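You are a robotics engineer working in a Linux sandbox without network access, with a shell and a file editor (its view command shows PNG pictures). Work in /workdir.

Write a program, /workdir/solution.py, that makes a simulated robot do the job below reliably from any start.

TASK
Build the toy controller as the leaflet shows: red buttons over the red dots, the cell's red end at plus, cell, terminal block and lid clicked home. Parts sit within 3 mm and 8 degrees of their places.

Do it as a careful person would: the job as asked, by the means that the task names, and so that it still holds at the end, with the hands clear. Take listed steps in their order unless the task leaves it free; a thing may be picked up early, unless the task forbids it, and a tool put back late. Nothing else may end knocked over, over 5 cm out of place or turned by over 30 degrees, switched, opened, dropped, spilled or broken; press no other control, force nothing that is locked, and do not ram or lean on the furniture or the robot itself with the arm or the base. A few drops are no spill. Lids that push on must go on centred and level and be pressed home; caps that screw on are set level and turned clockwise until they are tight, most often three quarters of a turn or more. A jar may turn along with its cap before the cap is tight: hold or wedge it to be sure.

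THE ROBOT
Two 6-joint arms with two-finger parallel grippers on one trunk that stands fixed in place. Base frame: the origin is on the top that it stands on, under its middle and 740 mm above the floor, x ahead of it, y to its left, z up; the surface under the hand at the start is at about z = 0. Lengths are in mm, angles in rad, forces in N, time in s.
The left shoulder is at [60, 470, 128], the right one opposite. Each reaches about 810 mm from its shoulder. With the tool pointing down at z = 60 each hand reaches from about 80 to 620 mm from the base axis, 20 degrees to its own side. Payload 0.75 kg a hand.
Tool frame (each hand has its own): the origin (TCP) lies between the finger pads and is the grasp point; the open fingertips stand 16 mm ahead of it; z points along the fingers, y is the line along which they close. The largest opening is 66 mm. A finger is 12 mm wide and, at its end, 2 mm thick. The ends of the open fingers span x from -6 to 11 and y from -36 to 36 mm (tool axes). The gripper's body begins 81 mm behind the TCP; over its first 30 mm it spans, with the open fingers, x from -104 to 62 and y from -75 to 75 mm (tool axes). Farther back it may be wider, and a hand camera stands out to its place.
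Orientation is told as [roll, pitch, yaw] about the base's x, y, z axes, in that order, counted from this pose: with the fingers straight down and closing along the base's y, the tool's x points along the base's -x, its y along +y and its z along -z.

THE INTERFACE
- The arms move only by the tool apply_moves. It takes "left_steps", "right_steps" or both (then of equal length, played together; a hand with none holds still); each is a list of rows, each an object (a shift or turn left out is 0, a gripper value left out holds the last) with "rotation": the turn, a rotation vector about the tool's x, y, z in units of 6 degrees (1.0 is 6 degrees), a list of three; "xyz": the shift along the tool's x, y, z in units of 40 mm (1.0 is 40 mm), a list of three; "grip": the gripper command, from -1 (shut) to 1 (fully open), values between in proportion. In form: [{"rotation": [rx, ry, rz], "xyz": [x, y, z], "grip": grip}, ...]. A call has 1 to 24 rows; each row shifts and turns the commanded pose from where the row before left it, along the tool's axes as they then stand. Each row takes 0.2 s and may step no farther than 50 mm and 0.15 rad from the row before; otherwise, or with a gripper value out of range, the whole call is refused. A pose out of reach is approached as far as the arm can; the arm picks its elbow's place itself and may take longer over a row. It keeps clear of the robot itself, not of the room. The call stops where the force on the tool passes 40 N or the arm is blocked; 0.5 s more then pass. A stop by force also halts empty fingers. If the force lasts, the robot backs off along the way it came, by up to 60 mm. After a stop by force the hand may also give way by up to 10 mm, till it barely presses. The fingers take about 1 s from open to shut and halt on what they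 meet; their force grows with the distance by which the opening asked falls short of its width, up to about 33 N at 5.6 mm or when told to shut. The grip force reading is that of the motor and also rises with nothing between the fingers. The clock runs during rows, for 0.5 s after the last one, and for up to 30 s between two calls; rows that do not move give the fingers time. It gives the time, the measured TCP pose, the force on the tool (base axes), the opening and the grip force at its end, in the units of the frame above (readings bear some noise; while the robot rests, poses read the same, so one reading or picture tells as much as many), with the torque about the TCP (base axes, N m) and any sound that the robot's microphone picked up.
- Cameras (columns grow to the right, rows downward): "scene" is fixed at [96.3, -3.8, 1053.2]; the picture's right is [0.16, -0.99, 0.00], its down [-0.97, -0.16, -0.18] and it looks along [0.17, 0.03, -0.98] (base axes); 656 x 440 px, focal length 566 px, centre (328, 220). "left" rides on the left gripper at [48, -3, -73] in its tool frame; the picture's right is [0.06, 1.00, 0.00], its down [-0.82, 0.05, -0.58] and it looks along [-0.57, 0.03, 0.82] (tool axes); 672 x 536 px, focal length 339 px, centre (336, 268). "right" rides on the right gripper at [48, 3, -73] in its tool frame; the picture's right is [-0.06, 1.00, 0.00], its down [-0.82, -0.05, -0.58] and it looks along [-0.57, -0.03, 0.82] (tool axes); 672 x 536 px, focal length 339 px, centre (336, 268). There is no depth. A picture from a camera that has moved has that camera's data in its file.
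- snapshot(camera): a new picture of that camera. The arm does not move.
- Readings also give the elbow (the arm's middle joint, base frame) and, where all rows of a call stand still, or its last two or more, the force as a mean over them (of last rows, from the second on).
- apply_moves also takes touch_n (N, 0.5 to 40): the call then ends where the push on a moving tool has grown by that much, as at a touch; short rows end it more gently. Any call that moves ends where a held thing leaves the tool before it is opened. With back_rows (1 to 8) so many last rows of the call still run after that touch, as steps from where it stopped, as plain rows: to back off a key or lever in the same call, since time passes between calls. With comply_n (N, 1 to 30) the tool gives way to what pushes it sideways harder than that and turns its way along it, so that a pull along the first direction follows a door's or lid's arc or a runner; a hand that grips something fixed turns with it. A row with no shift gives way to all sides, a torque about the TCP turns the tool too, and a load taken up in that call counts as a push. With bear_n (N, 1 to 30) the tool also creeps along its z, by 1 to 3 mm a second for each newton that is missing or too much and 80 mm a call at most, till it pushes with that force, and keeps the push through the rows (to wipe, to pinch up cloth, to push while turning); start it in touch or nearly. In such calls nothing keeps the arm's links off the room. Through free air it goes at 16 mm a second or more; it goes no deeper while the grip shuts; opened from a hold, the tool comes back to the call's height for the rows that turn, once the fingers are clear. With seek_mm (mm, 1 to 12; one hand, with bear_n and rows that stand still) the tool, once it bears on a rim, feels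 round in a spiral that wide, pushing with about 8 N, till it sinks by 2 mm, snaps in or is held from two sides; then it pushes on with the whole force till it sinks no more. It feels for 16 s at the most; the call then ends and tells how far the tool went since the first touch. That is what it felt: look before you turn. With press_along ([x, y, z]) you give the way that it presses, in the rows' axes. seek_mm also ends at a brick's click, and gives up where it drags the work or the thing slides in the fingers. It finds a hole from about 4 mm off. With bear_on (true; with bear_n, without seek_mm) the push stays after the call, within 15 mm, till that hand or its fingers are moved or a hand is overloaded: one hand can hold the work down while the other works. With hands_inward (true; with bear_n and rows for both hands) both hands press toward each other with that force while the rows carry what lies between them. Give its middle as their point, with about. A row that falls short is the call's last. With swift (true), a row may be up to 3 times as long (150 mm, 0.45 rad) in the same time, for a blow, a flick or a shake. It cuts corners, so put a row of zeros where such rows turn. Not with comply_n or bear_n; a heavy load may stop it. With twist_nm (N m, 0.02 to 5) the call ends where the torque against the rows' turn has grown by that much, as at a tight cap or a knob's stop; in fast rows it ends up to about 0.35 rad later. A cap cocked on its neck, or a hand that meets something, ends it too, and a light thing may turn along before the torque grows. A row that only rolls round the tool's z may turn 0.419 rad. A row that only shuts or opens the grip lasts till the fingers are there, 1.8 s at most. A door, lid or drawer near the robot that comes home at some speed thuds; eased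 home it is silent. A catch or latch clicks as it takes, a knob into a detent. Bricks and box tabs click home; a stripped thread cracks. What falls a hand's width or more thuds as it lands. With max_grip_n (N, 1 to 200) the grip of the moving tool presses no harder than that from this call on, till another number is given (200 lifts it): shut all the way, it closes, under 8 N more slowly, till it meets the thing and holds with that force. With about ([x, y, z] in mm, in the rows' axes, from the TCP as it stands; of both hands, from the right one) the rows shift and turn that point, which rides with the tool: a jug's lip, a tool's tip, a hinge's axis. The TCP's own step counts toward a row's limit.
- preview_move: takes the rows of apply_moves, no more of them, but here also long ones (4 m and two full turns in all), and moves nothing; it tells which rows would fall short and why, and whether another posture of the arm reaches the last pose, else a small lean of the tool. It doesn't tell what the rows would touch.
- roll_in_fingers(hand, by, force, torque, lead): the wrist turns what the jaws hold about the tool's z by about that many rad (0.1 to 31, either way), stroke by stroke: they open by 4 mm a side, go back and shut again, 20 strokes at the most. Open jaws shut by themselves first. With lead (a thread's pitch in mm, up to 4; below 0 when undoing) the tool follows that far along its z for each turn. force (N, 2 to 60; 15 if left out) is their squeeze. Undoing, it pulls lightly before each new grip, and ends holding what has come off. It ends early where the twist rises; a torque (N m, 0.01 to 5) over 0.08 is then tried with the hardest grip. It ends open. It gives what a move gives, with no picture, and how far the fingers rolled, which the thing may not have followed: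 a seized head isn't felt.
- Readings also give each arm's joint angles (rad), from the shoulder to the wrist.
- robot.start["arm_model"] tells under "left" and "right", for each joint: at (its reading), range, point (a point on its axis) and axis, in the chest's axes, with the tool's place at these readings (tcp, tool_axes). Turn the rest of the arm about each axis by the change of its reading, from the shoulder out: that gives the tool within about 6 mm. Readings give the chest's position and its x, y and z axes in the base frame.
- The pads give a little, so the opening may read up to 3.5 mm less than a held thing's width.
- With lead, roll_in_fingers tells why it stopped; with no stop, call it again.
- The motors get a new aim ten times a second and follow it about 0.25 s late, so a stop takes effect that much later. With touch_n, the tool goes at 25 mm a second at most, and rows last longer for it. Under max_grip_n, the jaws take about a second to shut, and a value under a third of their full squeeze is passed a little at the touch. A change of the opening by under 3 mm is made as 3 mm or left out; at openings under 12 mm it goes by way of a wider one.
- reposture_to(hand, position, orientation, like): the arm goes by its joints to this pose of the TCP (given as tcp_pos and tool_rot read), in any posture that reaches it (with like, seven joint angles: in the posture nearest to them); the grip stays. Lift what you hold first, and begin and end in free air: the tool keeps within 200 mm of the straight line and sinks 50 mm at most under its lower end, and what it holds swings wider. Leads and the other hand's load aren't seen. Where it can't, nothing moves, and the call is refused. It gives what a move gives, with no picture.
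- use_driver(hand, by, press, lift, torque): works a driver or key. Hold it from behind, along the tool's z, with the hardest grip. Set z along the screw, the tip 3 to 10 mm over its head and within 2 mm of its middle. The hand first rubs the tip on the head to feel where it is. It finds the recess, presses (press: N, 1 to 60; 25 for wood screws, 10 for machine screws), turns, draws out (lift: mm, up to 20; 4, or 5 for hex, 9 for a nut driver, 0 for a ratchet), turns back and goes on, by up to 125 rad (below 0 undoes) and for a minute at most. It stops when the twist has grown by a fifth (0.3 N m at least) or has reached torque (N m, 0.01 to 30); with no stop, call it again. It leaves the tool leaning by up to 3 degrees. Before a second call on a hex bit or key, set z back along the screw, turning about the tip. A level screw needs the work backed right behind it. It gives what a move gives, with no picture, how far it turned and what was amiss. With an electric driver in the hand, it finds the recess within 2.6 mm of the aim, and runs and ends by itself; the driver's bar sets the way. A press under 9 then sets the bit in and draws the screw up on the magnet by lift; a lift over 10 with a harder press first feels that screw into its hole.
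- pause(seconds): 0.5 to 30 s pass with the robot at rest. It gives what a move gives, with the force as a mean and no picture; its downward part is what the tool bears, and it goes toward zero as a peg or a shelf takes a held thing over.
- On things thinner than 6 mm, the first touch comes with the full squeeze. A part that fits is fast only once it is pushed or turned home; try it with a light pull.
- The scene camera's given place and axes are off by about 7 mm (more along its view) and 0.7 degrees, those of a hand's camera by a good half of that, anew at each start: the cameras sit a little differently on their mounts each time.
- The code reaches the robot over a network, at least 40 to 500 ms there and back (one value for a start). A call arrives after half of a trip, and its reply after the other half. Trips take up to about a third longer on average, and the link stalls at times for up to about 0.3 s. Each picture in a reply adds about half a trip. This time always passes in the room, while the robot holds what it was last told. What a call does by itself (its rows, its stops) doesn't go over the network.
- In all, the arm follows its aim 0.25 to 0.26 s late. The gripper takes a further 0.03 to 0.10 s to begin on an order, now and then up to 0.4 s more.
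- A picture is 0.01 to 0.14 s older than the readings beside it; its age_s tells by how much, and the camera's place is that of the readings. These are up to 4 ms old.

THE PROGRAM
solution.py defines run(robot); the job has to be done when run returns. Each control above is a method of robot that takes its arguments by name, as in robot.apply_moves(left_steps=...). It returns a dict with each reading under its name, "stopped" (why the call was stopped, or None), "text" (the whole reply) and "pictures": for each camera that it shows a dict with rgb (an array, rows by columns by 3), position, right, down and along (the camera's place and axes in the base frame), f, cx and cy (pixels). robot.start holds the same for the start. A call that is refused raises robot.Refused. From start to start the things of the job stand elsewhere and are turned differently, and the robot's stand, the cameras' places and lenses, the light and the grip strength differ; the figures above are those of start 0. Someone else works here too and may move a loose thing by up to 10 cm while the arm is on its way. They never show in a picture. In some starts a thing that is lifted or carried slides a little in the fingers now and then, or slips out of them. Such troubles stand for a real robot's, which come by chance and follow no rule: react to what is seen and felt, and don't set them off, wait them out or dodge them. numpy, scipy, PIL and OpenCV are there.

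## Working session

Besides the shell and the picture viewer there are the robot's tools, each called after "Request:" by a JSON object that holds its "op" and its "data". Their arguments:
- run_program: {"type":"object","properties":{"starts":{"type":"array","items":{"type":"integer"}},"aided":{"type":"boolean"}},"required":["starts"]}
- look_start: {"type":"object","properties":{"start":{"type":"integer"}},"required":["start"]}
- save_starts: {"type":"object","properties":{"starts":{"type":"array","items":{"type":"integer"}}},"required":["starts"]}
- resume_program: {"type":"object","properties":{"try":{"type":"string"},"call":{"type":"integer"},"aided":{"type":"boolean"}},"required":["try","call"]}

Start 0 reads:
t: 0.0
left_tcp_pos: [321.3, 268.3, 281.2]
left_tool_rot: [0.012, 0.016, -0.002]
left_ft_force: [0.6, 0.0, 0.2]
left_ft_torque: [0.04, 0.0, 0.02]
left_opening: 66.0
left_grasp_force: 0.2
left_joint angles: [0.658, -0.07, 0.0, 1.477, 0.0, 1.756, 0.654]
left_elbow: [89.8, 447.0, 430.7]
right_tcp_pos: [350.3, -31.1, 219.1]
right_tool_rot: [-0.019, 0.014, 0.009]
right_ft_force: [0.1, -1.1, -0.2]
right_ft_torque: [0.04, -0.05, 0.0]
right_opening: 66.0
right_grasp_force: 0.0
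right_joint angles: [0.986, 0.836, 0.0, 0.274, 0.002, 2.056, 0.977]
right_elbow: [204.9, -251.1, 284.8]
chest position: [0.0, -0.1, 128.1]
chest axes: [[1.0, 0.0004, 0.0], [-0.0004, 1.0, 0.0], [0.0, 0.0, 1.0]]
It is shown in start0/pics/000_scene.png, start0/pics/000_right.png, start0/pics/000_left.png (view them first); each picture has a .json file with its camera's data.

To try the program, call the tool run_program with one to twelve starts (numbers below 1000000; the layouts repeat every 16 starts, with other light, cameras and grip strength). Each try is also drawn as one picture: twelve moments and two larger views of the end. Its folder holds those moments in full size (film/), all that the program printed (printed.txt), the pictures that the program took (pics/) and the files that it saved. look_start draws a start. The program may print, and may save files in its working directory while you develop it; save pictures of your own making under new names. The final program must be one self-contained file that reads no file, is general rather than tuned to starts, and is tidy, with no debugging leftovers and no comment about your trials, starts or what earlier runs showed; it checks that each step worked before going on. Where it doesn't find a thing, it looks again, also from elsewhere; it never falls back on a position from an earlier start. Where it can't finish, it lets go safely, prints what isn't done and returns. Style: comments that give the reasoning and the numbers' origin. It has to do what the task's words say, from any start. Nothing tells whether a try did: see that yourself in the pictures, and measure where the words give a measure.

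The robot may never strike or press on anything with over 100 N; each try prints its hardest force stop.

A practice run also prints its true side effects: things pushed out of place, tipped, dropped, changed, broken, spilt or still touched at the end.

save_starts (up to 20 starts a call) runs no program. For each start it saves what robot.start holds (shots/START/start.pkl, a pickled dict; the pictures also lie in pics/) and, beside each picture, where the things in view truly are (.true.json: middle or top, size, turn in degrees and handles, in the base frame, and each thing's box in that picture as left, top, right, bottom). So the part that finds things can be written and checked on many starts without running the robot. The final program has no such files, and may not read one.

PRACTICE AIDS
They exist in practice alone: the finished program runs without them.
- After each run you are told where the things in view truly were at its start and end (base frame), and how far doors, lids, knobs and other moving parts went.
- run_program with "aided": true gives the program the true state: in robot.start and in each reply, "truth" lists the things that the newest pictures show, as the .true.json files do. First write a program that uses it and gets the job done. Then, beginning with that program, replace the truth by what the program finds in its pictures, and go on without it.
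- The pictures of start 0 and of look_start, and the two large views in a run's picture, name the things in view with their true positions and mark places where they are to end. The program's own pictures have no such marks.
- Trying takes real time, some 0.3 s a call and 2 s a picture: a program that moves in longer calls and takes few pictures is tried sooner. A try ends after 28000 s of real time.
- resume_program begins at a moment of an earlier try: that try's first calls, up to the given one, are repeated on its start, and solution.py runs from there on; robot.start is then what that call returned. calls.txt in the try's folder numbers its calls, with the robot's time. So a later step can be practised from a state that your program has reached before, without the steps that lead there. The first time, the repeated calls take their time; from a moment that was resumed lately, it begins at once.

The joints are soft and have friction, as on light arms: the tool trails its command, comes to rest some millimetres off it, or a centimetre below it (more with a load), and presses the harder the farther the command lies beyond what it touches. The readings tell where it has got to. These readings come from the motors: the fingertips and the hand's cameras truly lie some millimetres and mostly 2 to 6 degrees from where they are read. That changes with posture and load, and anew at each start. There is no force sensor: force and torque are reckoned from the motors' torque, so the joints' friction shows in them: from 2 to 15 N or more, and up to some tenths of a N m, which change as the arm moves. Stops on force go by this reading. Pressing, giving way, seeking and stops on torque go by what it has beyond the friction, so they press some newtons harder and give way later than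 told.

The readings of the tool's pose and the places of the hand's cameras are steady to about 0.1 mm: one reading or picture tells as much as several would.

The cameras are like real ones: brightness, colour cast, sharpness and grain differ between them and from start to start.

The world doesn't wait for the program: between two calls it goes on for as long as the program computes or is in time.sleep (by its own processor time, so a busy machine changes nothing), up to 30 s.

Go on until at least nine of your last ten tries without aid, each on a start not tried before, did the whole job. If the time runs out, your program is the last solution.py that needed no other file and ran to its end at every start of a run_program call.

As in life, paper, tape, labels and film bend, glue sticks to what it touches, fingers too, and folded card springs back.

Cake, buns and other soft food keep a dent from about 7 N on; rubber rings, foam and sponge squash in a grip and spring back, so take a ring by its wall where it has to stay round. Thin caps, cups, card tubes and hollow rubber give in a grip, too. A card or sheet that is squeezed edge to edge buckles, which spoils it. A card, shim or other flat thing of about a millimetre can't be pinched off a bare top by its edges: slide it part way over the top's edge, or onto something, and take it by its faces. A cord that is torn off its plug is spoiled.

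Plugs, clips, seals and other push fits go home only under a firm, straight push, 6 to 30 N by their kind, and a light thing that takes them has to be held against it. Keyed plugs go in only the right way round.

```bash
cd /workdir; ls -laR . | head -50; cat start0/pics/*.json; nproc; python3 -V; pip list 2>/dev/null | head -50
```

```text
.:
total 16
drwxr-xr-x  4 agent agent 4096 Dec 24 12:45 .
drwxr-xr-x 22 root  root  4096 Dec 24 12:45 ..
drwxr-xr-x  2 agent agent 4096 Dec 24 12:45 pics
drwxr-xr-x  3 agent agent 4096 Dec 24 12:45 start0

./pics:
total 8
drwxr-xr-x 2 agent agent 4096 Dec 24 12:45 .
drwxr-xr-x 4 agent agent 4096 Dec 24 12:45 ..

./start0:
total 12
drwxr-xr-x 3 agent agent 4096 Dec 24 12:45 .
drwxr-xr-x 4 agent agent 4096 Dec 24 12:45 ..
drwxr-xr-x 2 agent agent 4096 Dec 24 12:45 pics

./start0/pics:
total 1416
drwxr-xr-x 2 agent agent   4096 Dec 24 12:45 .
drwxr-xr-x 3 agent agent   4096 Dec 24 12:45 ..
-rw-r--r-- 1 agent agent    195 Jan  1  1970 000_left.json
-rw-r--r-- 1 agent agent 471097 Jan  1  1970 000_left.png
-rw-r--r-- 1 agent agent    194 Jan  1  1970 000_right.json
-rw-r--r-- 1 agent agent 459104 Jan  1  1970 000_right.png
-rw-r--r-- 1 agent agent    193 Jan  1  1970 000_scene.json
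-rw-r--r-- 1 agent agent 487464 Jan  1  1970 000_scene.png
{"position": [274.4, 265.2, 355.7], "right": [-0.0587, 0.9982, 0.0113], "down": [0.8254, 0.0421, 0.5631], "along": [0.5616, 0.0424, -0.8263], "f": 339.0, "cx": 336.0, "cy": 268.0, "age_s": 0.041}{"position": [304.1, -27.6, 293.1], "right": [0.05, 0.9985, -0.021], "down": [0.8251, -0.0294, 0.5643], "along": [0.5628, -0.0455, -0.8253], "f": 339.0, "cx": 336.0, "cy": 268.0, "age_s": 0.028}{"position": [96.3, -3.8, 1053.2], "right": [0.1607, -0.987, 0.0], "down": [-0.9714, -0.1582, -0.1771], "along": [0.1748, 0.0285, -0.9842], "f": 566.2, "cx": 328.0, "cy": 220.0, "age_s": 0.081}2
Python 3.13.15
```

View /workdir/start0/pics/000_scene.png

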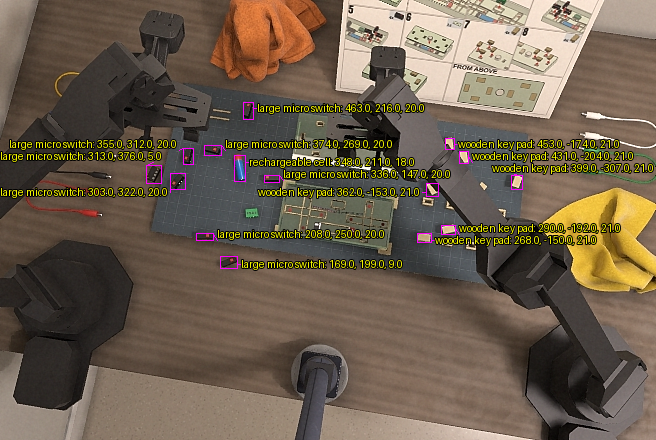

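View /workdir/start0/pics/000_right.png

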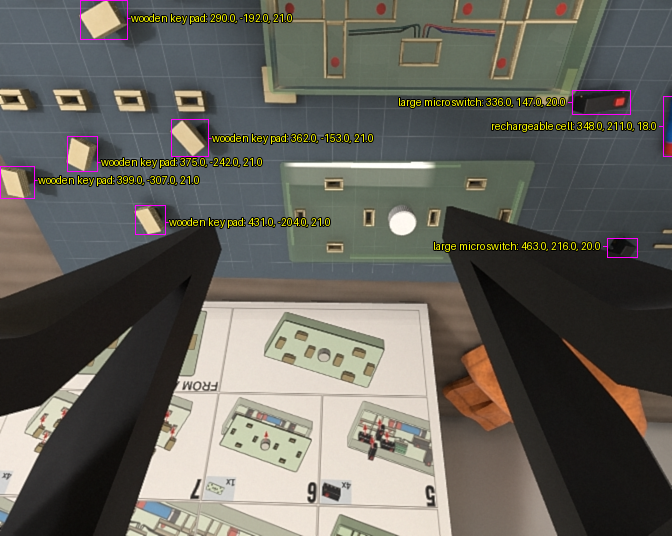

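View /workdir/start0/pics/000_left.png

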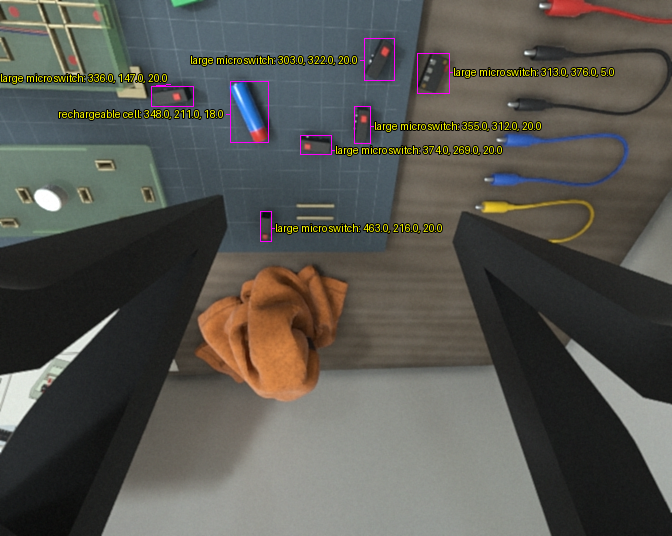

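Request:
{"op": "save_starts", "data": {"starts": [0,1,2,3,4,5,6,7,8,9,10,11,12,13,14,15]}}

```text
shots/0: start.pkl, pics/000_scene.true.json, pics/000_right.true.json, pics/000_left.true.json
shots/1: start.pkl, pics/000_scene.true.json, pics/000_right.true.json, pics/000_left.true.json
shots/2: start.pkl, pics/000_scene.true.json, pics/000_right.true.json, pics/000_left.true.json
shots/3: start.pkl, pics/000_scene.true.json, pics/000_right.true.json, pics/000_left.true.json
shots/4: start.pkl, pics/000_scene.true.json, pics/000_right.true.json, pics/000_left.true.json
shots/5: start.pkl, pics/000_scene.true.json, pics/000_right.true.json, pics/000_left.true.json
shots/6: start.pkl, pics/000_scene.true.json, pics/000_right.true.json, pics/000_left.true.json
shots/7: start.pkl, pics/000_scene.true.json, pics/000_right.true.json, pics/000_left.true.json
shots/8: start.pkl, pics/000_scene.true.json, pics/000_right.true.json, pics/000_left.true.json
shots/9: start.pkl, pics/000_scene.true.json, pics/000_right.true.json, pics/000_left.true.json
shots/10: start.pkl, pics/000_scene.true.json, pics/000_right.true.json, pics/000_left.true.json
shots/11: start.pkl, pics/000_scene.true.json, pics/000_right.true.json, pics/000_left.true.json
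shots/12: start.pkl, pics/000_scene.true.json, pics/000_right.true.json, pics/000_left.true.json
shots/13: start.pkl, pics/000_scene.true.json, pics/000_right.true.json, pics/000_left.true.json
shots/14: start.pkl, pics/000_scene.true.json, pics/000_right.true.json, pics/000_left.true.json
shots/15: start.pkl, pics/000_scene.true.json, pics/000_right.true.json, pics/000_left.true.json
```

Request:
{"op": "look_start", "data": {"start": 1}}

```text
t: 0.0
left_tcp_pos: [339.1, 96.5, 220.2]
left_tool_rot: [0.019, 0.014, -0.005]
left_ft_force: [0.1, -0.5, 0.7]
left_ft_torque: [0.01, 0.04, 0.01]
left_opening: 66.0
left_grasp_force: 0.0
left_joint angles: [0.929, 0.408, 0.0, 1.028, 0.0, 1.728, 0.923]
left_elbow: [164.1, 330.8, 380.2]
right_tcp_pos: [303.3, -182.4, 283.3]
right_tool_rot: [-0.016, 0.012, 0.005]
right_ft_force: [-0.3, 0.5, 0.1]
right_ft_torque: [0.0, 0.03, -0.05]
right_opening: 66.0
right_grasp_force: 0.0
right_joint angles: [0.867, 0.093, 0.0, 1.272, 0.0, 1.798, 0.864]
right_elbow: [116.0, -404.0, 421.0]
chest position: [0.1, -0.1, 128.0]
chest axes: [[1.0, 0.0004, 0.0], [-0.0004, 1.0, 0.0], [0.0, 0.0, 1.0]]
pictures: runs/002_start1/pics/000_scene.png, runs/002_start1/pics/000_right.png, runs/002_start1/pics/000_left.png
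```

```bash
cd /workdir; ls -R shots/0 runs; cat shots/0/pics/000_scene.true.json; echo; python3 -c "
import pickle
d=pickle.load(open('shots/0/start.pkl','rb'))
for k,v in d.items():
    if k!='pictures': print(k,':',v)
"
```

```text
runs:
002_start1

runs/002_start1:
pics

runs/002_start1/pics:
000_left.json
000_left.png
000_right.json
000_right.png
000_scene.json
000_scene.png

shots/0:
pics
start.pkl

shots/0/pics:
000_left.json
000_left.png
000_left.true.json
000_right.json
000_right.png
000_right.true.json
000_scene.json
000_scene.png
000_scene.true.json
{"time_s": 0.0, "things": [{"name": "large micro switch", "centre": [303.0, 322.0, 20.0], "size": [28.0, 10.0, 19.0], "yaw": 154.0, "tilt": 0, "foot_top_z": [11.0, 30.0], "box": [170, 173, 185, 189]}, {"name": "large micro switch", "centre": [169.0, 199.0, 9.0], "size": [28.0, 10.0, 19.0], "yaw": -59.0, "tilt": 0, "foot_top_z": [0.0, 19.0], "box": [220, 256, 237, 268]}, {"name": "large micro switch", "centre": [208.0, 250.0, 20.0], "size": [28.0, 10.0, 19.0], "yaw": -80.0, "tilt": 0, "foot_top_z": [11.0, 30.0], "box": [196, 233, 213, 240]}, {"name": "large micro switch", "centre": [313.0, 376.0, 5.0], "size": [28.0, 10.0, 19.0], "yaw": 166.0, "tilt": 90, "foot_top_z": [0.0, 10.0], "box": [146, 165, 161, 183]}, {"name": "large micro switch", "centre": [355.0, 312.0, 20.0], "size": [28.0, 10.0, 19.0], "yaw": 177.0, "tilt": 0, "foot_top_z": [11.0, 30.0], "box": [183, 148, 193, 164]}, {"name": "large micro switch", "centre": [336.0, 147.0, 20.0], "size": [28.0, 10.0, 19.0], "yaw": 100.0, "tilt": 0, "foot_top_z": [11.0, 30.0], "box": [264, 175, 279, 182]}, {"name": "large micro switch", "centre": [463.0, 216.0, 20.0], "size": [28.0, 10.0, 19.0], "yaw": -5.0, "tilt": 0, "foot_top_z": [11.0, 30.0], "box": [243, 102, 253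, 119]}, {"name": "large micro switch", "centre": [374.0, 269.0, 20.0], "size": [28.0, 10.0, 19.0], "yaw": -96.0, "tilt": 0, "foot_top_z": [11.0, 30.0], "box": [204, 145, 221, 155]}, {"name": "wooden key pad", "centre": [268.0, -150.0, 21.0], "size": [22.0, 13.0, 20.0], "yaw": -90.0, "tilt": 0, "foot_top_z": [11.0, 31.0], "box": [417, 233, 431, 242]}, {"name": "wooden key pad", "centre": [290.0, -192.0, 21.0], "size": [22.0, 13.0, 20.0], "yaw": -69.0, "tilt": 0, "foot_top_z": [11.0, 31.0], "box": [441, 225, 455, 234]}, {"name": "wooden key pad", "centre": [453.0, -174.0, 21.0], "size": [22.0, 13.0, 20.0], "yaw": 14.0, "tilt": 0, "foot_top_z": [11.0, 31.0], "box": [445, 138, 454, 149]}, {"name": "wooden key pad", "centre": [431.0, -204.0, 21.0], "size": [22.0, 13.0, 20.0], "yaw": -166.0, "tilt": 0, "foot_top_z": [11.0, 31.0], "box": [459, 151, 468, 163]}, {"name": "wooden key pad", "centre": [399.0, -307.0, 21.0], "size": [22.0, 13.0, 20.0], "yaw": 167.0, "tilt": 0, "foot_top_z": [11.0, 31.0], "box": [511, 175, 522, 189]}, {"name": "wooden key pad", "centre": [362.0, -153.0, 21.0], "size": [22.0, 13.0, 20.0], "yaw": -145.0, "tilt": 0, "foot_top_z": [11.0, 31.0], "box": [426, 183, 438, 196]}, {"name": "wooden key pad", "centre": [375.0, -242.0, 21.0], "size": [22.0, 13.0, 20.0], "yaw": 147.0, "tilt": 0, "foot_top_z": [11.0, 31.0]}, {"name": "rechargeable cell", "centre": [348.0, 211.0, 18.0], "size": [50.0, 14.0, 14.0], "yaw": 20.0, "tilt": 0, "foot_top_z": [11.0, 25.0], "box": [234, 155, 245, 181]}]}
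stopped : None
text : t: 0.0
left_tcp_pos: [321.3, 268.3, 281.2]
left_tool_rot: [0.012, 0.016, -0.002]
left_ft_force: [0.6, 0.0, 0.2]
left_ft_torque: [0.04, 0.0, 0.02]
left_opening: 66.0
left_grasp_force: 0.2
left_joint angles: [0.658, -0.07, 0.0, 1.477, 0.0, 1.756, 0.654]
left_elbow: [89.8, 447.0, 430.7]
right_tcp_pos: [350.3, -31.1, 219.1]
right_tool_rot: [-0.019, 0.014, 0.009]
right_ft_force: [0.1, -1.1, -0.2]
right_ft_torque: [0.04, -0.05, 0.0]
right_opening: 66.0
right_grasp_force: 0.0
right_joint angles: [0.986, 0.836, 0.0, 0.274, 0.002, 2.056, 0.977]
right_elbow: [204.9, -251.1, 284.8]
chest position: [0.0, -0.1, 128.1]
chest axes: [[1.0, 0.0004, 0.0], [-0.0004, 1.0, 0.0], [0.0, 0.0, 1.0]]
t : 0.0
left_tcp_pos : [321.3, 268.3, 281.2]
left_tool_rot : [0.012, 0.016, -0.002]
left_ft_force : [0.6, 0.0, 0.2]
left_ft_torque : [0.04, 0.0, 0.02]
left_opening : 66.0
left_grasp_force : 0.2
left_joint angles : [0.658, -0.07, 0.0, 1.477, 0.0, 1.756, 0.654]
left_elbow : [89.8, 447.0, 430.7]
right_tcp_pos : [350.3, -31.1, 219.1]
right_tool_rot : [-0.019, 0.014, 0.009]
right_ft_force : [0.1, -1.1, -0.2]
right_ft_torque : [0.04, -0.05, 0.0]
right_opening : 66.0
right_grasp_force : 0.0
right_joint angles : [0.986, 0.836, 0.0, 0.274, 0.002, 2.056, 0.977]
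right_elbow : [204.9, -251.1, 284.8]
chest position : [0.0, -0.1, 128.1]
chest axes : [[1.0, 0.0004, 0.0], [-0.0004, 1.0, 0.0], [0.0, 0.0, 1.0]]
arm_model : {'left': {'at': [0.65729, -0.07051, 0.0, 1.4762, 0.00035, 1.75563, 0.65432], 'range': [[-3.05433, 3.05433], [-1.81514, 1.22173], [0.0, 0.0], [0.03491, 3.10669], [-3.05433, 3.05433], [-1.8326, 2.19911], [-3.05433, 3.05433]], 'point': [[60.0, 470.0, -48.0], [60.0, 470.0, 0.0], [60.0, 470.0, 0.0], [90.3, 446.6, 303.5], [246.5, 326.1, 336.4], [324.5, 265.8, 352.8], [322.9, 267.0, 248.1]], 'axis': [[0.0, 0.0, -1.0], [0.611, 0.7916, 0.0], [0.0, 0.0, 0.0], [0.611, 0.7916, 0.0], [-0.7809, 0.6027, -0.1644], [0.611, 0.7916, -0.0003], [0.0157, -0.0117, 0.9998]], 'slides': [False, False, False, False, False, False, False], 'tcp': [321.5, 268.2, 153.1], 'tool_axes': [[-0.9999, 0.0022, 0.0149], [0.0023, 0.9999, 0.0117], [-0.0149, 0.0117, -0.9998]]}, 'right': {'at': [0.98576, 0.83531, 0.0, 0.27384, 0.00157, 2.05652, 0.97721], 'range': [[-3.05433, 3.05433], [-1.81514, 1.22173], [0.0, 0.0], [0.03491, 3.10669], [-3.05433, 3.05433], [-1.8326, 2.19911], [-3.05433, 3.05433]], 'point': [[60.0, -470.0, -48.0], [60.0, -470.0, 0.0], [60.0, -470.0, 0.0], [204.9, -251.2, 157.1], [303.8, -101.9, 246.2], [353.2, -27.3, 290.7], [351.7, -29.3, 186.0]], 'axis': [[0.0, 0.0, 1.0], [-0.8337, 0.5522, 0.0], [0.0, 0.0, 0.0], [-0.8337, 0.5522, 0.0], [0.4944, 0.7465, 0.4453], [-0.8341, 0.5516, 0.0013], [-0.0144, -0.0194, -0.9997]], 'slides': [False, False, False, False, False, False, False], 'tcp': [350.4, -31.2, 91.1], 'tool_axes': [[-0.9999, -0.0083, 0.0138], [-0.0086, 0.9998, -0.0193], [-0.0136, -0.0194, -0.9997]]}}
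```

View /workdir/runs/002_start1/pics/000_scene.png

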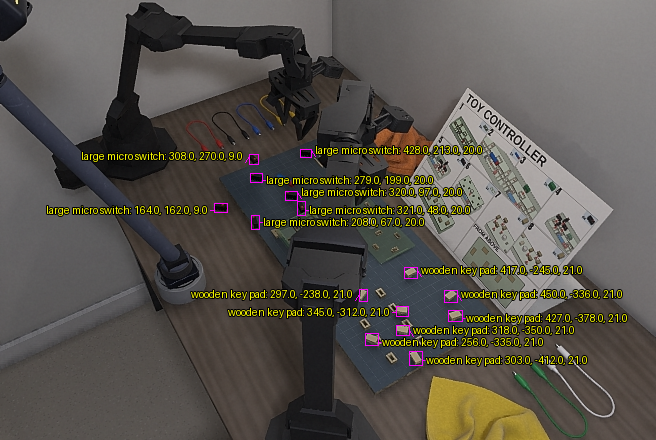

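```bash
cd /workdir; mkdir -p v; cat > mont.py <<'E'
import sys, cv2, numpy as np
def mont(files,out,cols=2,scale=1.0):
    ims=[cv2.imread(f) if isinstance(f,str) else f for f in files]
    ims=[cv2.resize(i,None,fx=scale,fy=scale,interpolation=cv2.INTER_AREA if scale<1 else cv2.INTER_CUBIC) for i in ims]
    h=max(i.shape[0] for i in ims);w=max(i.shape[1] for i in ims)
    rows=(len(ims)+cols-1)//cols
    M=np.zeros((rows*h,cols*w,3),np.uint8)
    for k,i in enumerate(ims):
        M[k//cols*h:k//cols*h+i.shape[0],k%cols*w:k%cols*w+i.shape[1]]=i
    cv2.imwrite(out,M)
if __name__=='__main__':
    mont(sys.argv[4:],sys.argv[1],int(sys.argv[2]),float(sys.argv[3]))
E
python3 mont.py v/a.png 3 1 shots/{0,1,2,3,4,5,6,7,8}/pics/000_scene.png;python3 mont.py v/b.png 3 1 shots/{9,10,11,12,13,14,15}/pics/000_scene.png; for i in $(seq 0 15); do cat shots/$i/pics/000_scene.json; echo; done
```

```text
{"position": [96.3, -3.8, 1053.2], "right": [0.1607, -0.987, 0.0], "down": [-0.9714, -0.1582, -0.1771], "along": [0.1748, 0.0285, -0.9842], "f": 566.2, "cx": 328.0, "cy": 220.0, "age_s": 0.081}
{"position": [-141.3, -827.7, 1035.0], "right": [0.8566, -0.5159, 0.0], "down": [-0.3775, -0.6268, -0.6817], "along": [0.3517, 0.584, -0.7317], "f": 604.4, "cx": 328.0, "cy": 220.0, "age_s": 0.051}
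{"position": [180.1, -748.5, 658.9], "right": [0.9769, -0.2138, 0.0], "down": [-0.1337, -0.6109, -0.7803], "along": [0.1668, 0.7623, -0.6254], "f": 496.8, "cx": 328.0, "cy": 220.0, "age_s": 0.083}
{"position": [99.8, -205.1, 1053.5], "right": [0.7299, -0.6835, 0.0], "down": [-0.6704, -0.7159, -0.1949], "along": [0.1332, 0.1423, -0.9808], "f": 534.3, "cx": 328.0, "cy": 220.0, "age_s": 0.058}
{"position": [-28.1, -36.2, 1045.1], "right": [0.3655, -0.9308, 0.0], "down": [-0.896, -0.3518, -0.2708], "along": [0.252, 0.099, -0.9626], "f": 528.4, "cx": 328.0, "cy": 220.0, "age_s": 0.105}
{"position": [103.1, -220.2, 1000.3], "right": [0.7091, -0.7051, 0.0], "down": [-0.6888, -0.6927, -0.2137], "along": [0.1507, 0.1515, -0.9769], "f": 520.2, "cx": 328.0, "cy": 220.0, "age_s": 0.104}
{"position": [-34.5, -784.4, 1060.1], "right": [0.9197, -0.3926, 0.0], "down": [-0.3023, -0.7083, -0.6379], "along": [0.2504, 0.5867, -0.7701], "f": 604.4, "cx": 328.0, "cy": 220.0, "age_s": 0.031}
{"position": [-140.8, -835.3, 1040.8], "right": [0.8848, -0.4659, 0.0], "down": [-0.3411, -0.6477, -0.6812], "along": [0.3174, 0.6028, -0.7321], "f": 604.4, "cx": 328.0, "cy": 220.0, "age_s": 0.095}
{"position": [-147.2, -709.7, 1121.6], "right": [0.8144, -0.5803, 0.0], "down": [-0.458, -0.6428, -0.6141], "along": [0.3563, 0.5001, -0.7893], "f": 604.4, "cx": 328.0, "cy": 220.0, "age_s": 0.082}
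{"position": [-199.6, -816.1, 1021.8], "right": [0.8568, -0.5157, 0.0], "down": [-0.3599, -0.598, -0.7161], "along": [0.3693, 0.6136, -0.698], "f": 604.4, "cx": 328.0, "cy": 220.0, "age_s": 0.122}
{"position": [99.7, -357.9, 1030.7], "right": [0.9048, -0.4258, 0.0], "down": [-0.4048, -0.8603, -0.3098], "along": [0.1319, 0.2803, -0.9508], "f": 446.9, "cx": 328.0, "cy": 220.0, "age_s": 0.045}
{"position": [13.8, -607.3, 803.0], "right": [0.9011, -0.4337, 0.0], "down": [-0.3138, -0.6519, -0.6904], "along": [0.2994, 0.6221, -0.7235], "f": 515.0, "cx": 328.0, "cy": 220.0, "age_s": 0.086}
{"position": [-18.4, -122.4, 1026.5], "right": [0.2344, -0.9721, 0.0], "down": [-0.934, -0.2252, -0.2773], "along": [0.2695, 0.065, -0.9608], "f": 549.3, "cx": 328.0, "cy": 220.0, "age_s": 0.061}
{"position": [109.1, -282.6, 1053.6], "right": [0.8456, -0.5338, 0.0], "down": [-0.5066, -0.8026, -0.3149], "along": [0.1681, 0.2663, -0.9491], "f": 534.7, "cx": 328.0, "cy": 220.0, "age_s": 0.054}
{"position": [129.1, -246.6, 1007.9], "right": [0.8017, -0.5977, 0.0], "down": [-0.5785, -0.7758, -0.2519], "along": [0.1506, 0.202, -0.9677], "f": 415.9, "cx": 328.0, "cy": 220.0, "age_s": 0.13}
{"position": [131.6, -168.4, 1061.8], "right": [0.739, -0.6737, 0.0], "down": [-0.6576, -0.7213, -0.2173], "along": [0.1464, 0.1606, -0.9761], "f": 530.5, "cx": 328.0, "cy": 220.0, "age_s": 0.027}
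```

View /workdir/v/a.png

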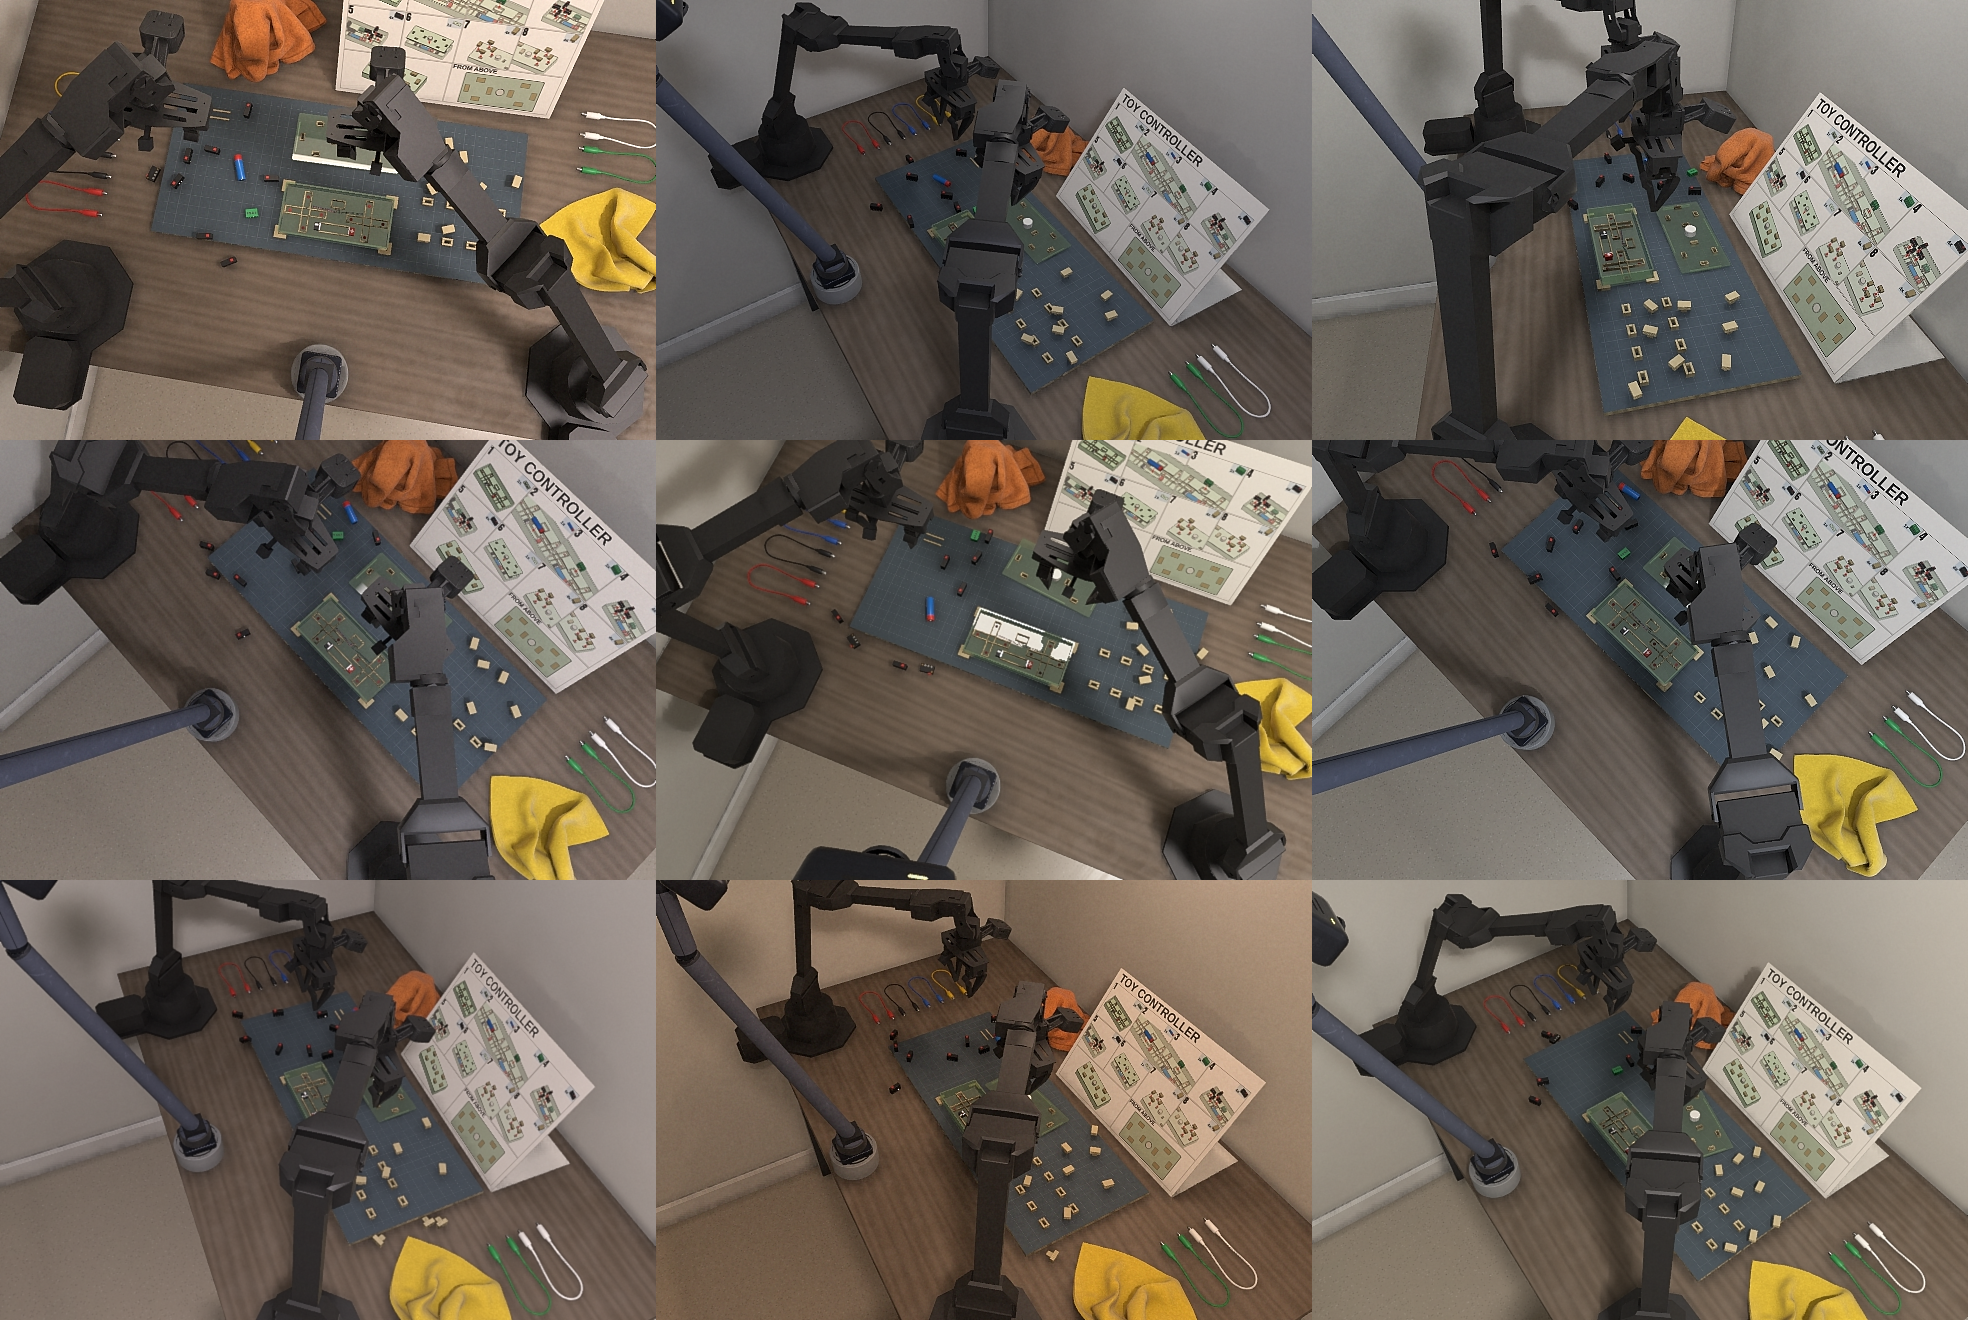

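View /workdir/v/b.png

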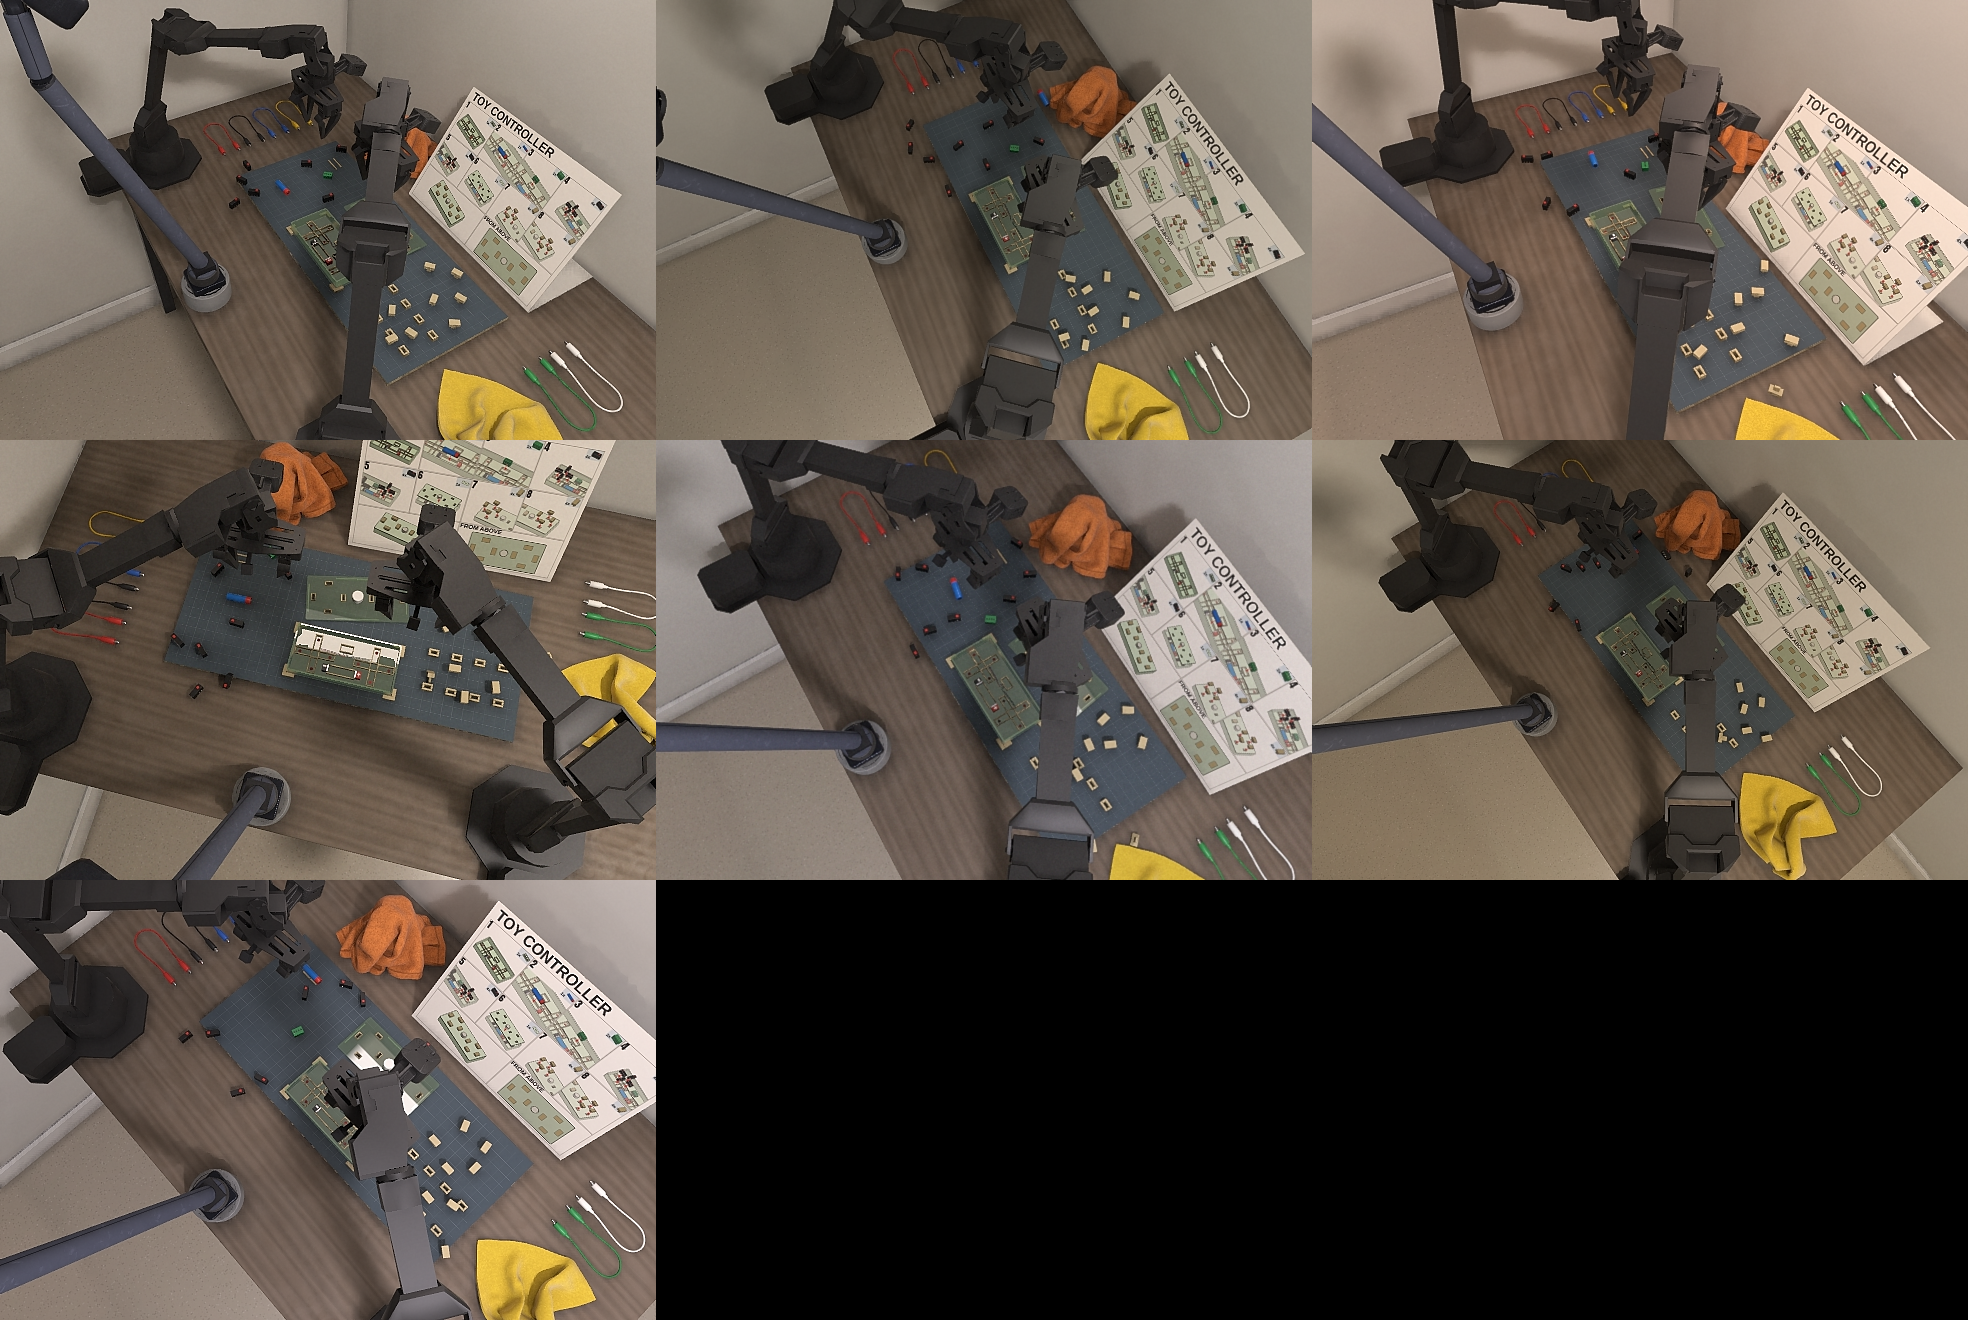

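```bash
cd /workdir; python3 mont.py v/a.png 4 0.74 shots/{0,1,2,3,4,5,6,7,8,9,10,11}/pics/000_right.png; python3 - <<'E'
import json
for i in range(16):
    th={}
    for c in ('scene','left','right'):
        for t in json.load(open(f'shots/{i}/pics/000_{c}.true.json'))['things']:
            th[(t['name'],tuple(t.get('centre',t.get('top',[]))))]=t
    print('---',i)
    for n in sorted(set(k[0] for k in th)):
        L=[t for k,t in th.items() if k[0]==n]
        print(n,len(L),L[0].get('size'),[(*map(int,t['centre']),int(t['yaw']),t['tilt']) for t in L])
E
```

```text
--- 0
large micro switch 8 [28.0, 10.0, 19.0] [(303, 322, 20, 154, 0), (169, 199, 9, -59, 0), (208, 250, 20, -80, 0), (313, 376, 5, 166, 90), (355, 312, 20, 177, 0), (336, 147, 20, 100, 0), (463, 216, 20, -5, 0), (374, 269, 20, -96, 0)]
rechargeable cell 1 [50.0, 14.0, 14.0] [(348, 211, 18, 20, 0)]
wooden key pad 7 [22.0, 13.0, 20.0] [(268, -150, 21, -90, 0), (290, -192, 21, -69, 0), (453, -174, 21, 14, 0), (431, -204, 21, -166, 0), (399, -307, 21, 167, 0), (362, -153, 21, -145, 0), (375, -242, 21, 147, 0)]
--- 1
large micro switch 8 [28.0, 10.0, 19.0] [(279, 199, 20, 132, 0), (164, 162, 9, -41, 0), (208, 67, 20, 77, 0), (308, 270, 9, -88, 0), (320, 97, 20, 136, 0), (522, 62, 5, -98, 90), (428, 213, 20, 137, 0), (321, 48, 20, -101, 0)]
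wooden key pad 8 [22.0, 13.0, 20.0] [(345, -312, 21, -43, 0), (417, -245, 21, -179, 0), (427, -378, 21, 169, 0), (450, -336, 21, -174, 0), (297, -238, 21, 24, 0), (303, -412, 21, 83, 0), (256, -335, 21, 122, 0), (318, -350, 21, -46, 0)]
--- 2
large micro switch 6 [28.0, 10.0, 19.0] [(313, 282, 20, 101, 0), (210, 113, 20, 120, 0), (280, 187, 20, 56, 0), (480, 105, 20, 166, 0), (346, 187, 20, -49, 0), (418, 143, 20, -163, 0)]
rechargeable cell 1 [50.0, 14.0, 14.0] [(416, 265, 18, 46, 103)]
terminal block 1 [22.0, 11.0, 15.0] [(497, 181, 17, 21, 90)]
wooden key pad 8 [22.0, 13.0, 20.0] [(296, -260, 21, 152, 0), (308, -210, 21, -60, 0), (363, -220, 21, 166, 0), (394, -341, 21, 69, 0), (321, -326, 21, -151, 0), (251, -359, 21, 101, 0), (448, -219, 21, -163, 0), (422, -279, 21, 6, 0)]
--- 3
large micro switch 8 [28.0, 10.0, 19.0] [(189, 220, 9, -65, 0), (220, 168, 20, 97, 0), (151, 83, 9, 163, 0), (220, 275, 9, -60, 0), (325, 113, 20, -105, 0), (390, 152, 20, -53, 0), (487, 46, 20, -118, 0), (486, 209, 20, 75, 0)]
wooden key pad 8 [22.0, 13.0, 20.0] [(268, -250, 21, -90, 0), (472, -247, 21, 28, 0), (465, -333, 21, 21, 0), (434, -395, 21, -114, 0), (316, -305, 21, -144, 0), (455, -288, 21, 124, 0), (376, -332, 21, -116, 0), (349, -409, 21, 127, 0)]
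--- 4
controller lid 1 [204.0, 96.0, 22.0] [(459, -2, 22, -98, 0)]
large micro switch 8 [28.0, 10.0, 19.0] [(215, 388, 9, -123, 0), (179, 172, 5, -83, 90), (166, 225, 9, -87, 0), (178, 336, 5, -124, 90), (405, 225, 20, -1, 0), (361, 169, 20, 177, 0), (439, 167, 20, 169, 0), (495, 161, 20, 0, 0)]
rechargeable cell 1 [50.0, 14.0, 14.0] [(296, 213, 18, -156, 0)]
terminal block 1 [22.0, 11.0, 15.0] [(487, 189, 17, 3, 90)]
wooden key pad 5 [22.0, 13.0, 20.0] [(254, -227, 21, 180, 0), (409, -183, 21, -74, 0), (368, -217, 21, 60, 0), (311, -239, 21, -59, 0), (409, -333, 10, 158, 0)]
--- 5
large micro switch 8 [28.0, 10.0, 19.0] [(282, 235, 20, 31, 0), (209, 203, 20, -22, 0), (188, 135, 9, -90, 0), (193, 316, 9, -117, 0), (429, 149, 20, 158, 0), (349, 224, 20, -164, 0), (429, 192, 20, -40, 0), (330, 96, 20, 80, 0)]
wooden key pad 8 [22.0, 13.0, 20.0] [(279, -272, 21, 137, 0), (424, -194, 21, 62, 0), (472, -198, 21, -93, 0), (288, -373, 21, 104, 0), (410, -353, 21, -103, 0), (311, -319, 21, 0, 0), (476, -257, 21, 27, 0), (396, -261, 21, -109, 0)]
--- 6
large micro switch 8 [28.0, 10.0, 19.0] [(300, 336, 20, 169, 0), (257, 210, 20, 48, 0), (192, 280, 15, -37, 34), (204, 382, 9, 140, 0), (323, 176, 20, 79, 0), (358, 146, 20, -2, 0), (402, 285, 20, 176, 0), (411, 224, 20, -53, 0)]
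wooden key pad 8 [22.0, 13.0, 20.0] [(263, -338, 7, 108, 90), (445, -254, 21, 65, 0), (473, -136, 21, 83, 0), (384, -172, 21, -98, 0), (365, -339, 7, -171, 90), (388, -349, 7, -171, 90), (335, -217, 21, 52, 0), (279, -213, 21, -28, 0)]
--- 7
large micro switch 8 [28.0, 10.0, 19.0] [(218, 286, 20, -109, 0), (160, 158, 9, -162, 0), (234, 234, 20, -130, 0), (235, 342, 9, -141, 0), (497, 258, 20, 152, 0), (326, 179, 20, 138, 0), (410, 167, 20, -179, 0), (387, 215, 20, 66, 0)]
wooden key pad 8 [22.0, 13.0, 20.0] [(409, -205, 21, 93, 0), (459, -241, 21, -40, 0), (289, -239, 21, -136, 0), (247, -396, 7, -152, 90), (317, -343, 21, -125, 0), (492, -193, 21, -132, 0), (379, -256, 21, 1, 0), (431, -324, 21, 168, 0)]
--- 8
large micro switch 8 [28.0, 10.0, 19.0] [(302, 275, 5, 23, 90), (204, 158, 20, 161, 0), (164, 127, 9, -62, 0), (292, 293, 9, -60, 0), (431, 29, 20, -41, 0), (445, 86, 20, -86, 0), (409, 95, 20, 82, 0), (481, 170, 20, 140, 0)]
wooden key pad 8 [22.0, 13.0, 20.0] [(426, -347, 21, -155, 0), (342, -420, 21, 39, 0), (380, -330, 21, -60, 0), (435, -270, 21, -166, 0), (383, -268, 21, -122, 0), (401, -424, 21, 40, 0), (290, -414, 21, -52, 0), (479, -280, 21, -143, 0)]
--- 9
large micro switch 8 [28.0, 10.0, 19.0] [(209, 276, 20, 117, 0), (162, 219, 9, 19, 0), (216, 219, 20, -41, 0), (250, 334, 9, -88, 0), (485, 93, 20, 17, 0), (363, 110, 20, -7, 0), (491, 257, 20, 136, 0), (381, 250, 20, -36, 0)]
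wooden key pad 8 [22.0, 13.0, 20.0] [(437, -195, 21, 130, 0), (476, -240, 21, -68, 0), (439, -296, 21, 111, 0), (259, -306, 21, -2, 0), (388, -339, 21, 146, 0), (299, -250, 21, 52, 0), (300, -314, 21, -72, 0), (389, -271, 21, -146, 0)]
--- 10
large micro switch 8 [28.0, 10.0, 19.0] [(174, 271, 9, -141, 0), (179, 157, 9, -23, 0), (188, 58, 9, -96, 0), (149, 208, 9, 62, 0), (302, 77, 20, -93, 0), (261, 155, 20, 14, 0), (355, 176, 20, 3, 0), (450, 77, 20, -53, 0)]
wooden key pad 8 [22.0, 13.0, 20.0] [(272, -373, 21, 172, 0), (347, -267, 21, 144, 0), (357, -353, 21, -174, 0), (424, -299, 21, 58, 0), (456, -362, 21, -44, 0), (368, -305, 21, 5, 0), (305, -408, 21, -130, 0), (409, -404, 21, -125, 0)]
--- 11
large micro switch 8 [28.0, 10.0, 19.0] [(226, 368, 9, 4, 0), (172, 213, 9, -129, 0), (214, 157, 20, 17, 0), (180, 378, 9, 155, 0), (484, 304, 20, 3, 0), (373, 208, 20, 123, 0), (496, 273, 20, -25, 0), (489, 216, 20, 162, 0)]
wooden key pad 8 [22.0, 13.0, 20.0] [(284, -258, 21, -160, 0), (489, -154, 21, 54, 0), (442, -198, 21, 150, 0), (296, -197, 21, 86, 0), (436, -307, 21, 130, 0), (367, -363, 10, 129, 180), (401, -196, 21, 60, 0), (366, -247, 21, 175, 0)]
--- 12
large micro switch 8 [28.0, 10.0, 19.0] [(247, 239, 20, 58, 0), (192, 122, 15, 171, 33), (160, 176, 9, -23, 0), (239, 188, 20, 46, 0), (308, 137, 20, 86, 0), (410, 207, 20, -27, 0), (437, 70, 20, -134, 0), (499, 153, 20, 85, 0)]
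wooden key pad 8 [22.0, 13.0, 20.0] [(294, -374, 21, 15, 0), (313, -293, 21, 93, 0), (455, -287, 21, -45, 0), (393, -261, 21, -146, 0), (262, -320, 21, 7, 0), (391, -335, 21, 42, 0), (383, -470, 10, 26, 180), (288, -251, 20, 5, 61)]
--- 13
large micro switch 8 [28.0, 10.0, 19.0] [(239, 299, 20, -121, 0), (231, 146, 20, 168, 0), (182, 127, 9, -94, 0), (290, 284, 20, -44, 0), (289, 144, 20, -23, 0), (482, 147, 20, 152, 0), (413, 120, 20, -41, 0), (500, 227, 20, -69, 0)]
rechargeable cell 1 [50.0, 14.0, 14.0] [(328, 202, 18, 77, 0)]
wooden key pad 7 [22.0, 13.0, 20.0] [(374, -226, 21, -101, 0), (349, -415, 10, 41, 180), (322, -261, 21, -92, 0), (464, -277, 21, -142, 0), (409, -247, 21, 154, 0), (427, -200, 21, 12, 0), (479, -210, 21, -34, 0)]
--- 14
large micro switch 8 [28.0, 10.0, 19.0] [(274, 273, 20, 119, 0), (210, 125, 20, 70, 0), (189, 205, 14, -179, 27), (308, 255, 20, -85, 0), (516, 153, 5, 78, 90), (348, 238, 20, -96, 0), (483, 241, 20, 3, 0), (528, 75, 14, -67, 90)]
wooden key pad 8 [22.0, 13.0, 20.0] [(380, -330, 21, 152, 0), (452, -300, 21, -134, 0), (433, -241, 21, 62, 0), (302, -220, 21, -147, 180), (271, -307, 21, -32, 0), (406, -372, 21, 156, 0), (325, -310, 18, -138, 90), (408, -287, 21, 34, 0)]
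--- 15
large micro switch 8 [28.0, 10.0, 19.0] [(207, 261, 20, 148, 0), (164, 133, 9, -27, 0), (217, 119, 20, -71, 0), (161, 298, 9, -1, 0), (409, 198, 20, 36, 0), (486, 154, 20, 122, 0), (488, 105, 20, -129, 0), (520, -65, 9, 88, 0)]
wooden key pad 8 [22.0, 13.0, 20.0] [(451, -286, 21, -170, 0), (386, -209, 21, 87, 0), (324, -321, 21, -79, 0), (451, -229, 21, 23, 0), (366, -265, 21, -93, 0), (252, -372, 21, -127, 0), (299, -278, 21, 85, 0), (406, -300, 21, 1, 0)]
```

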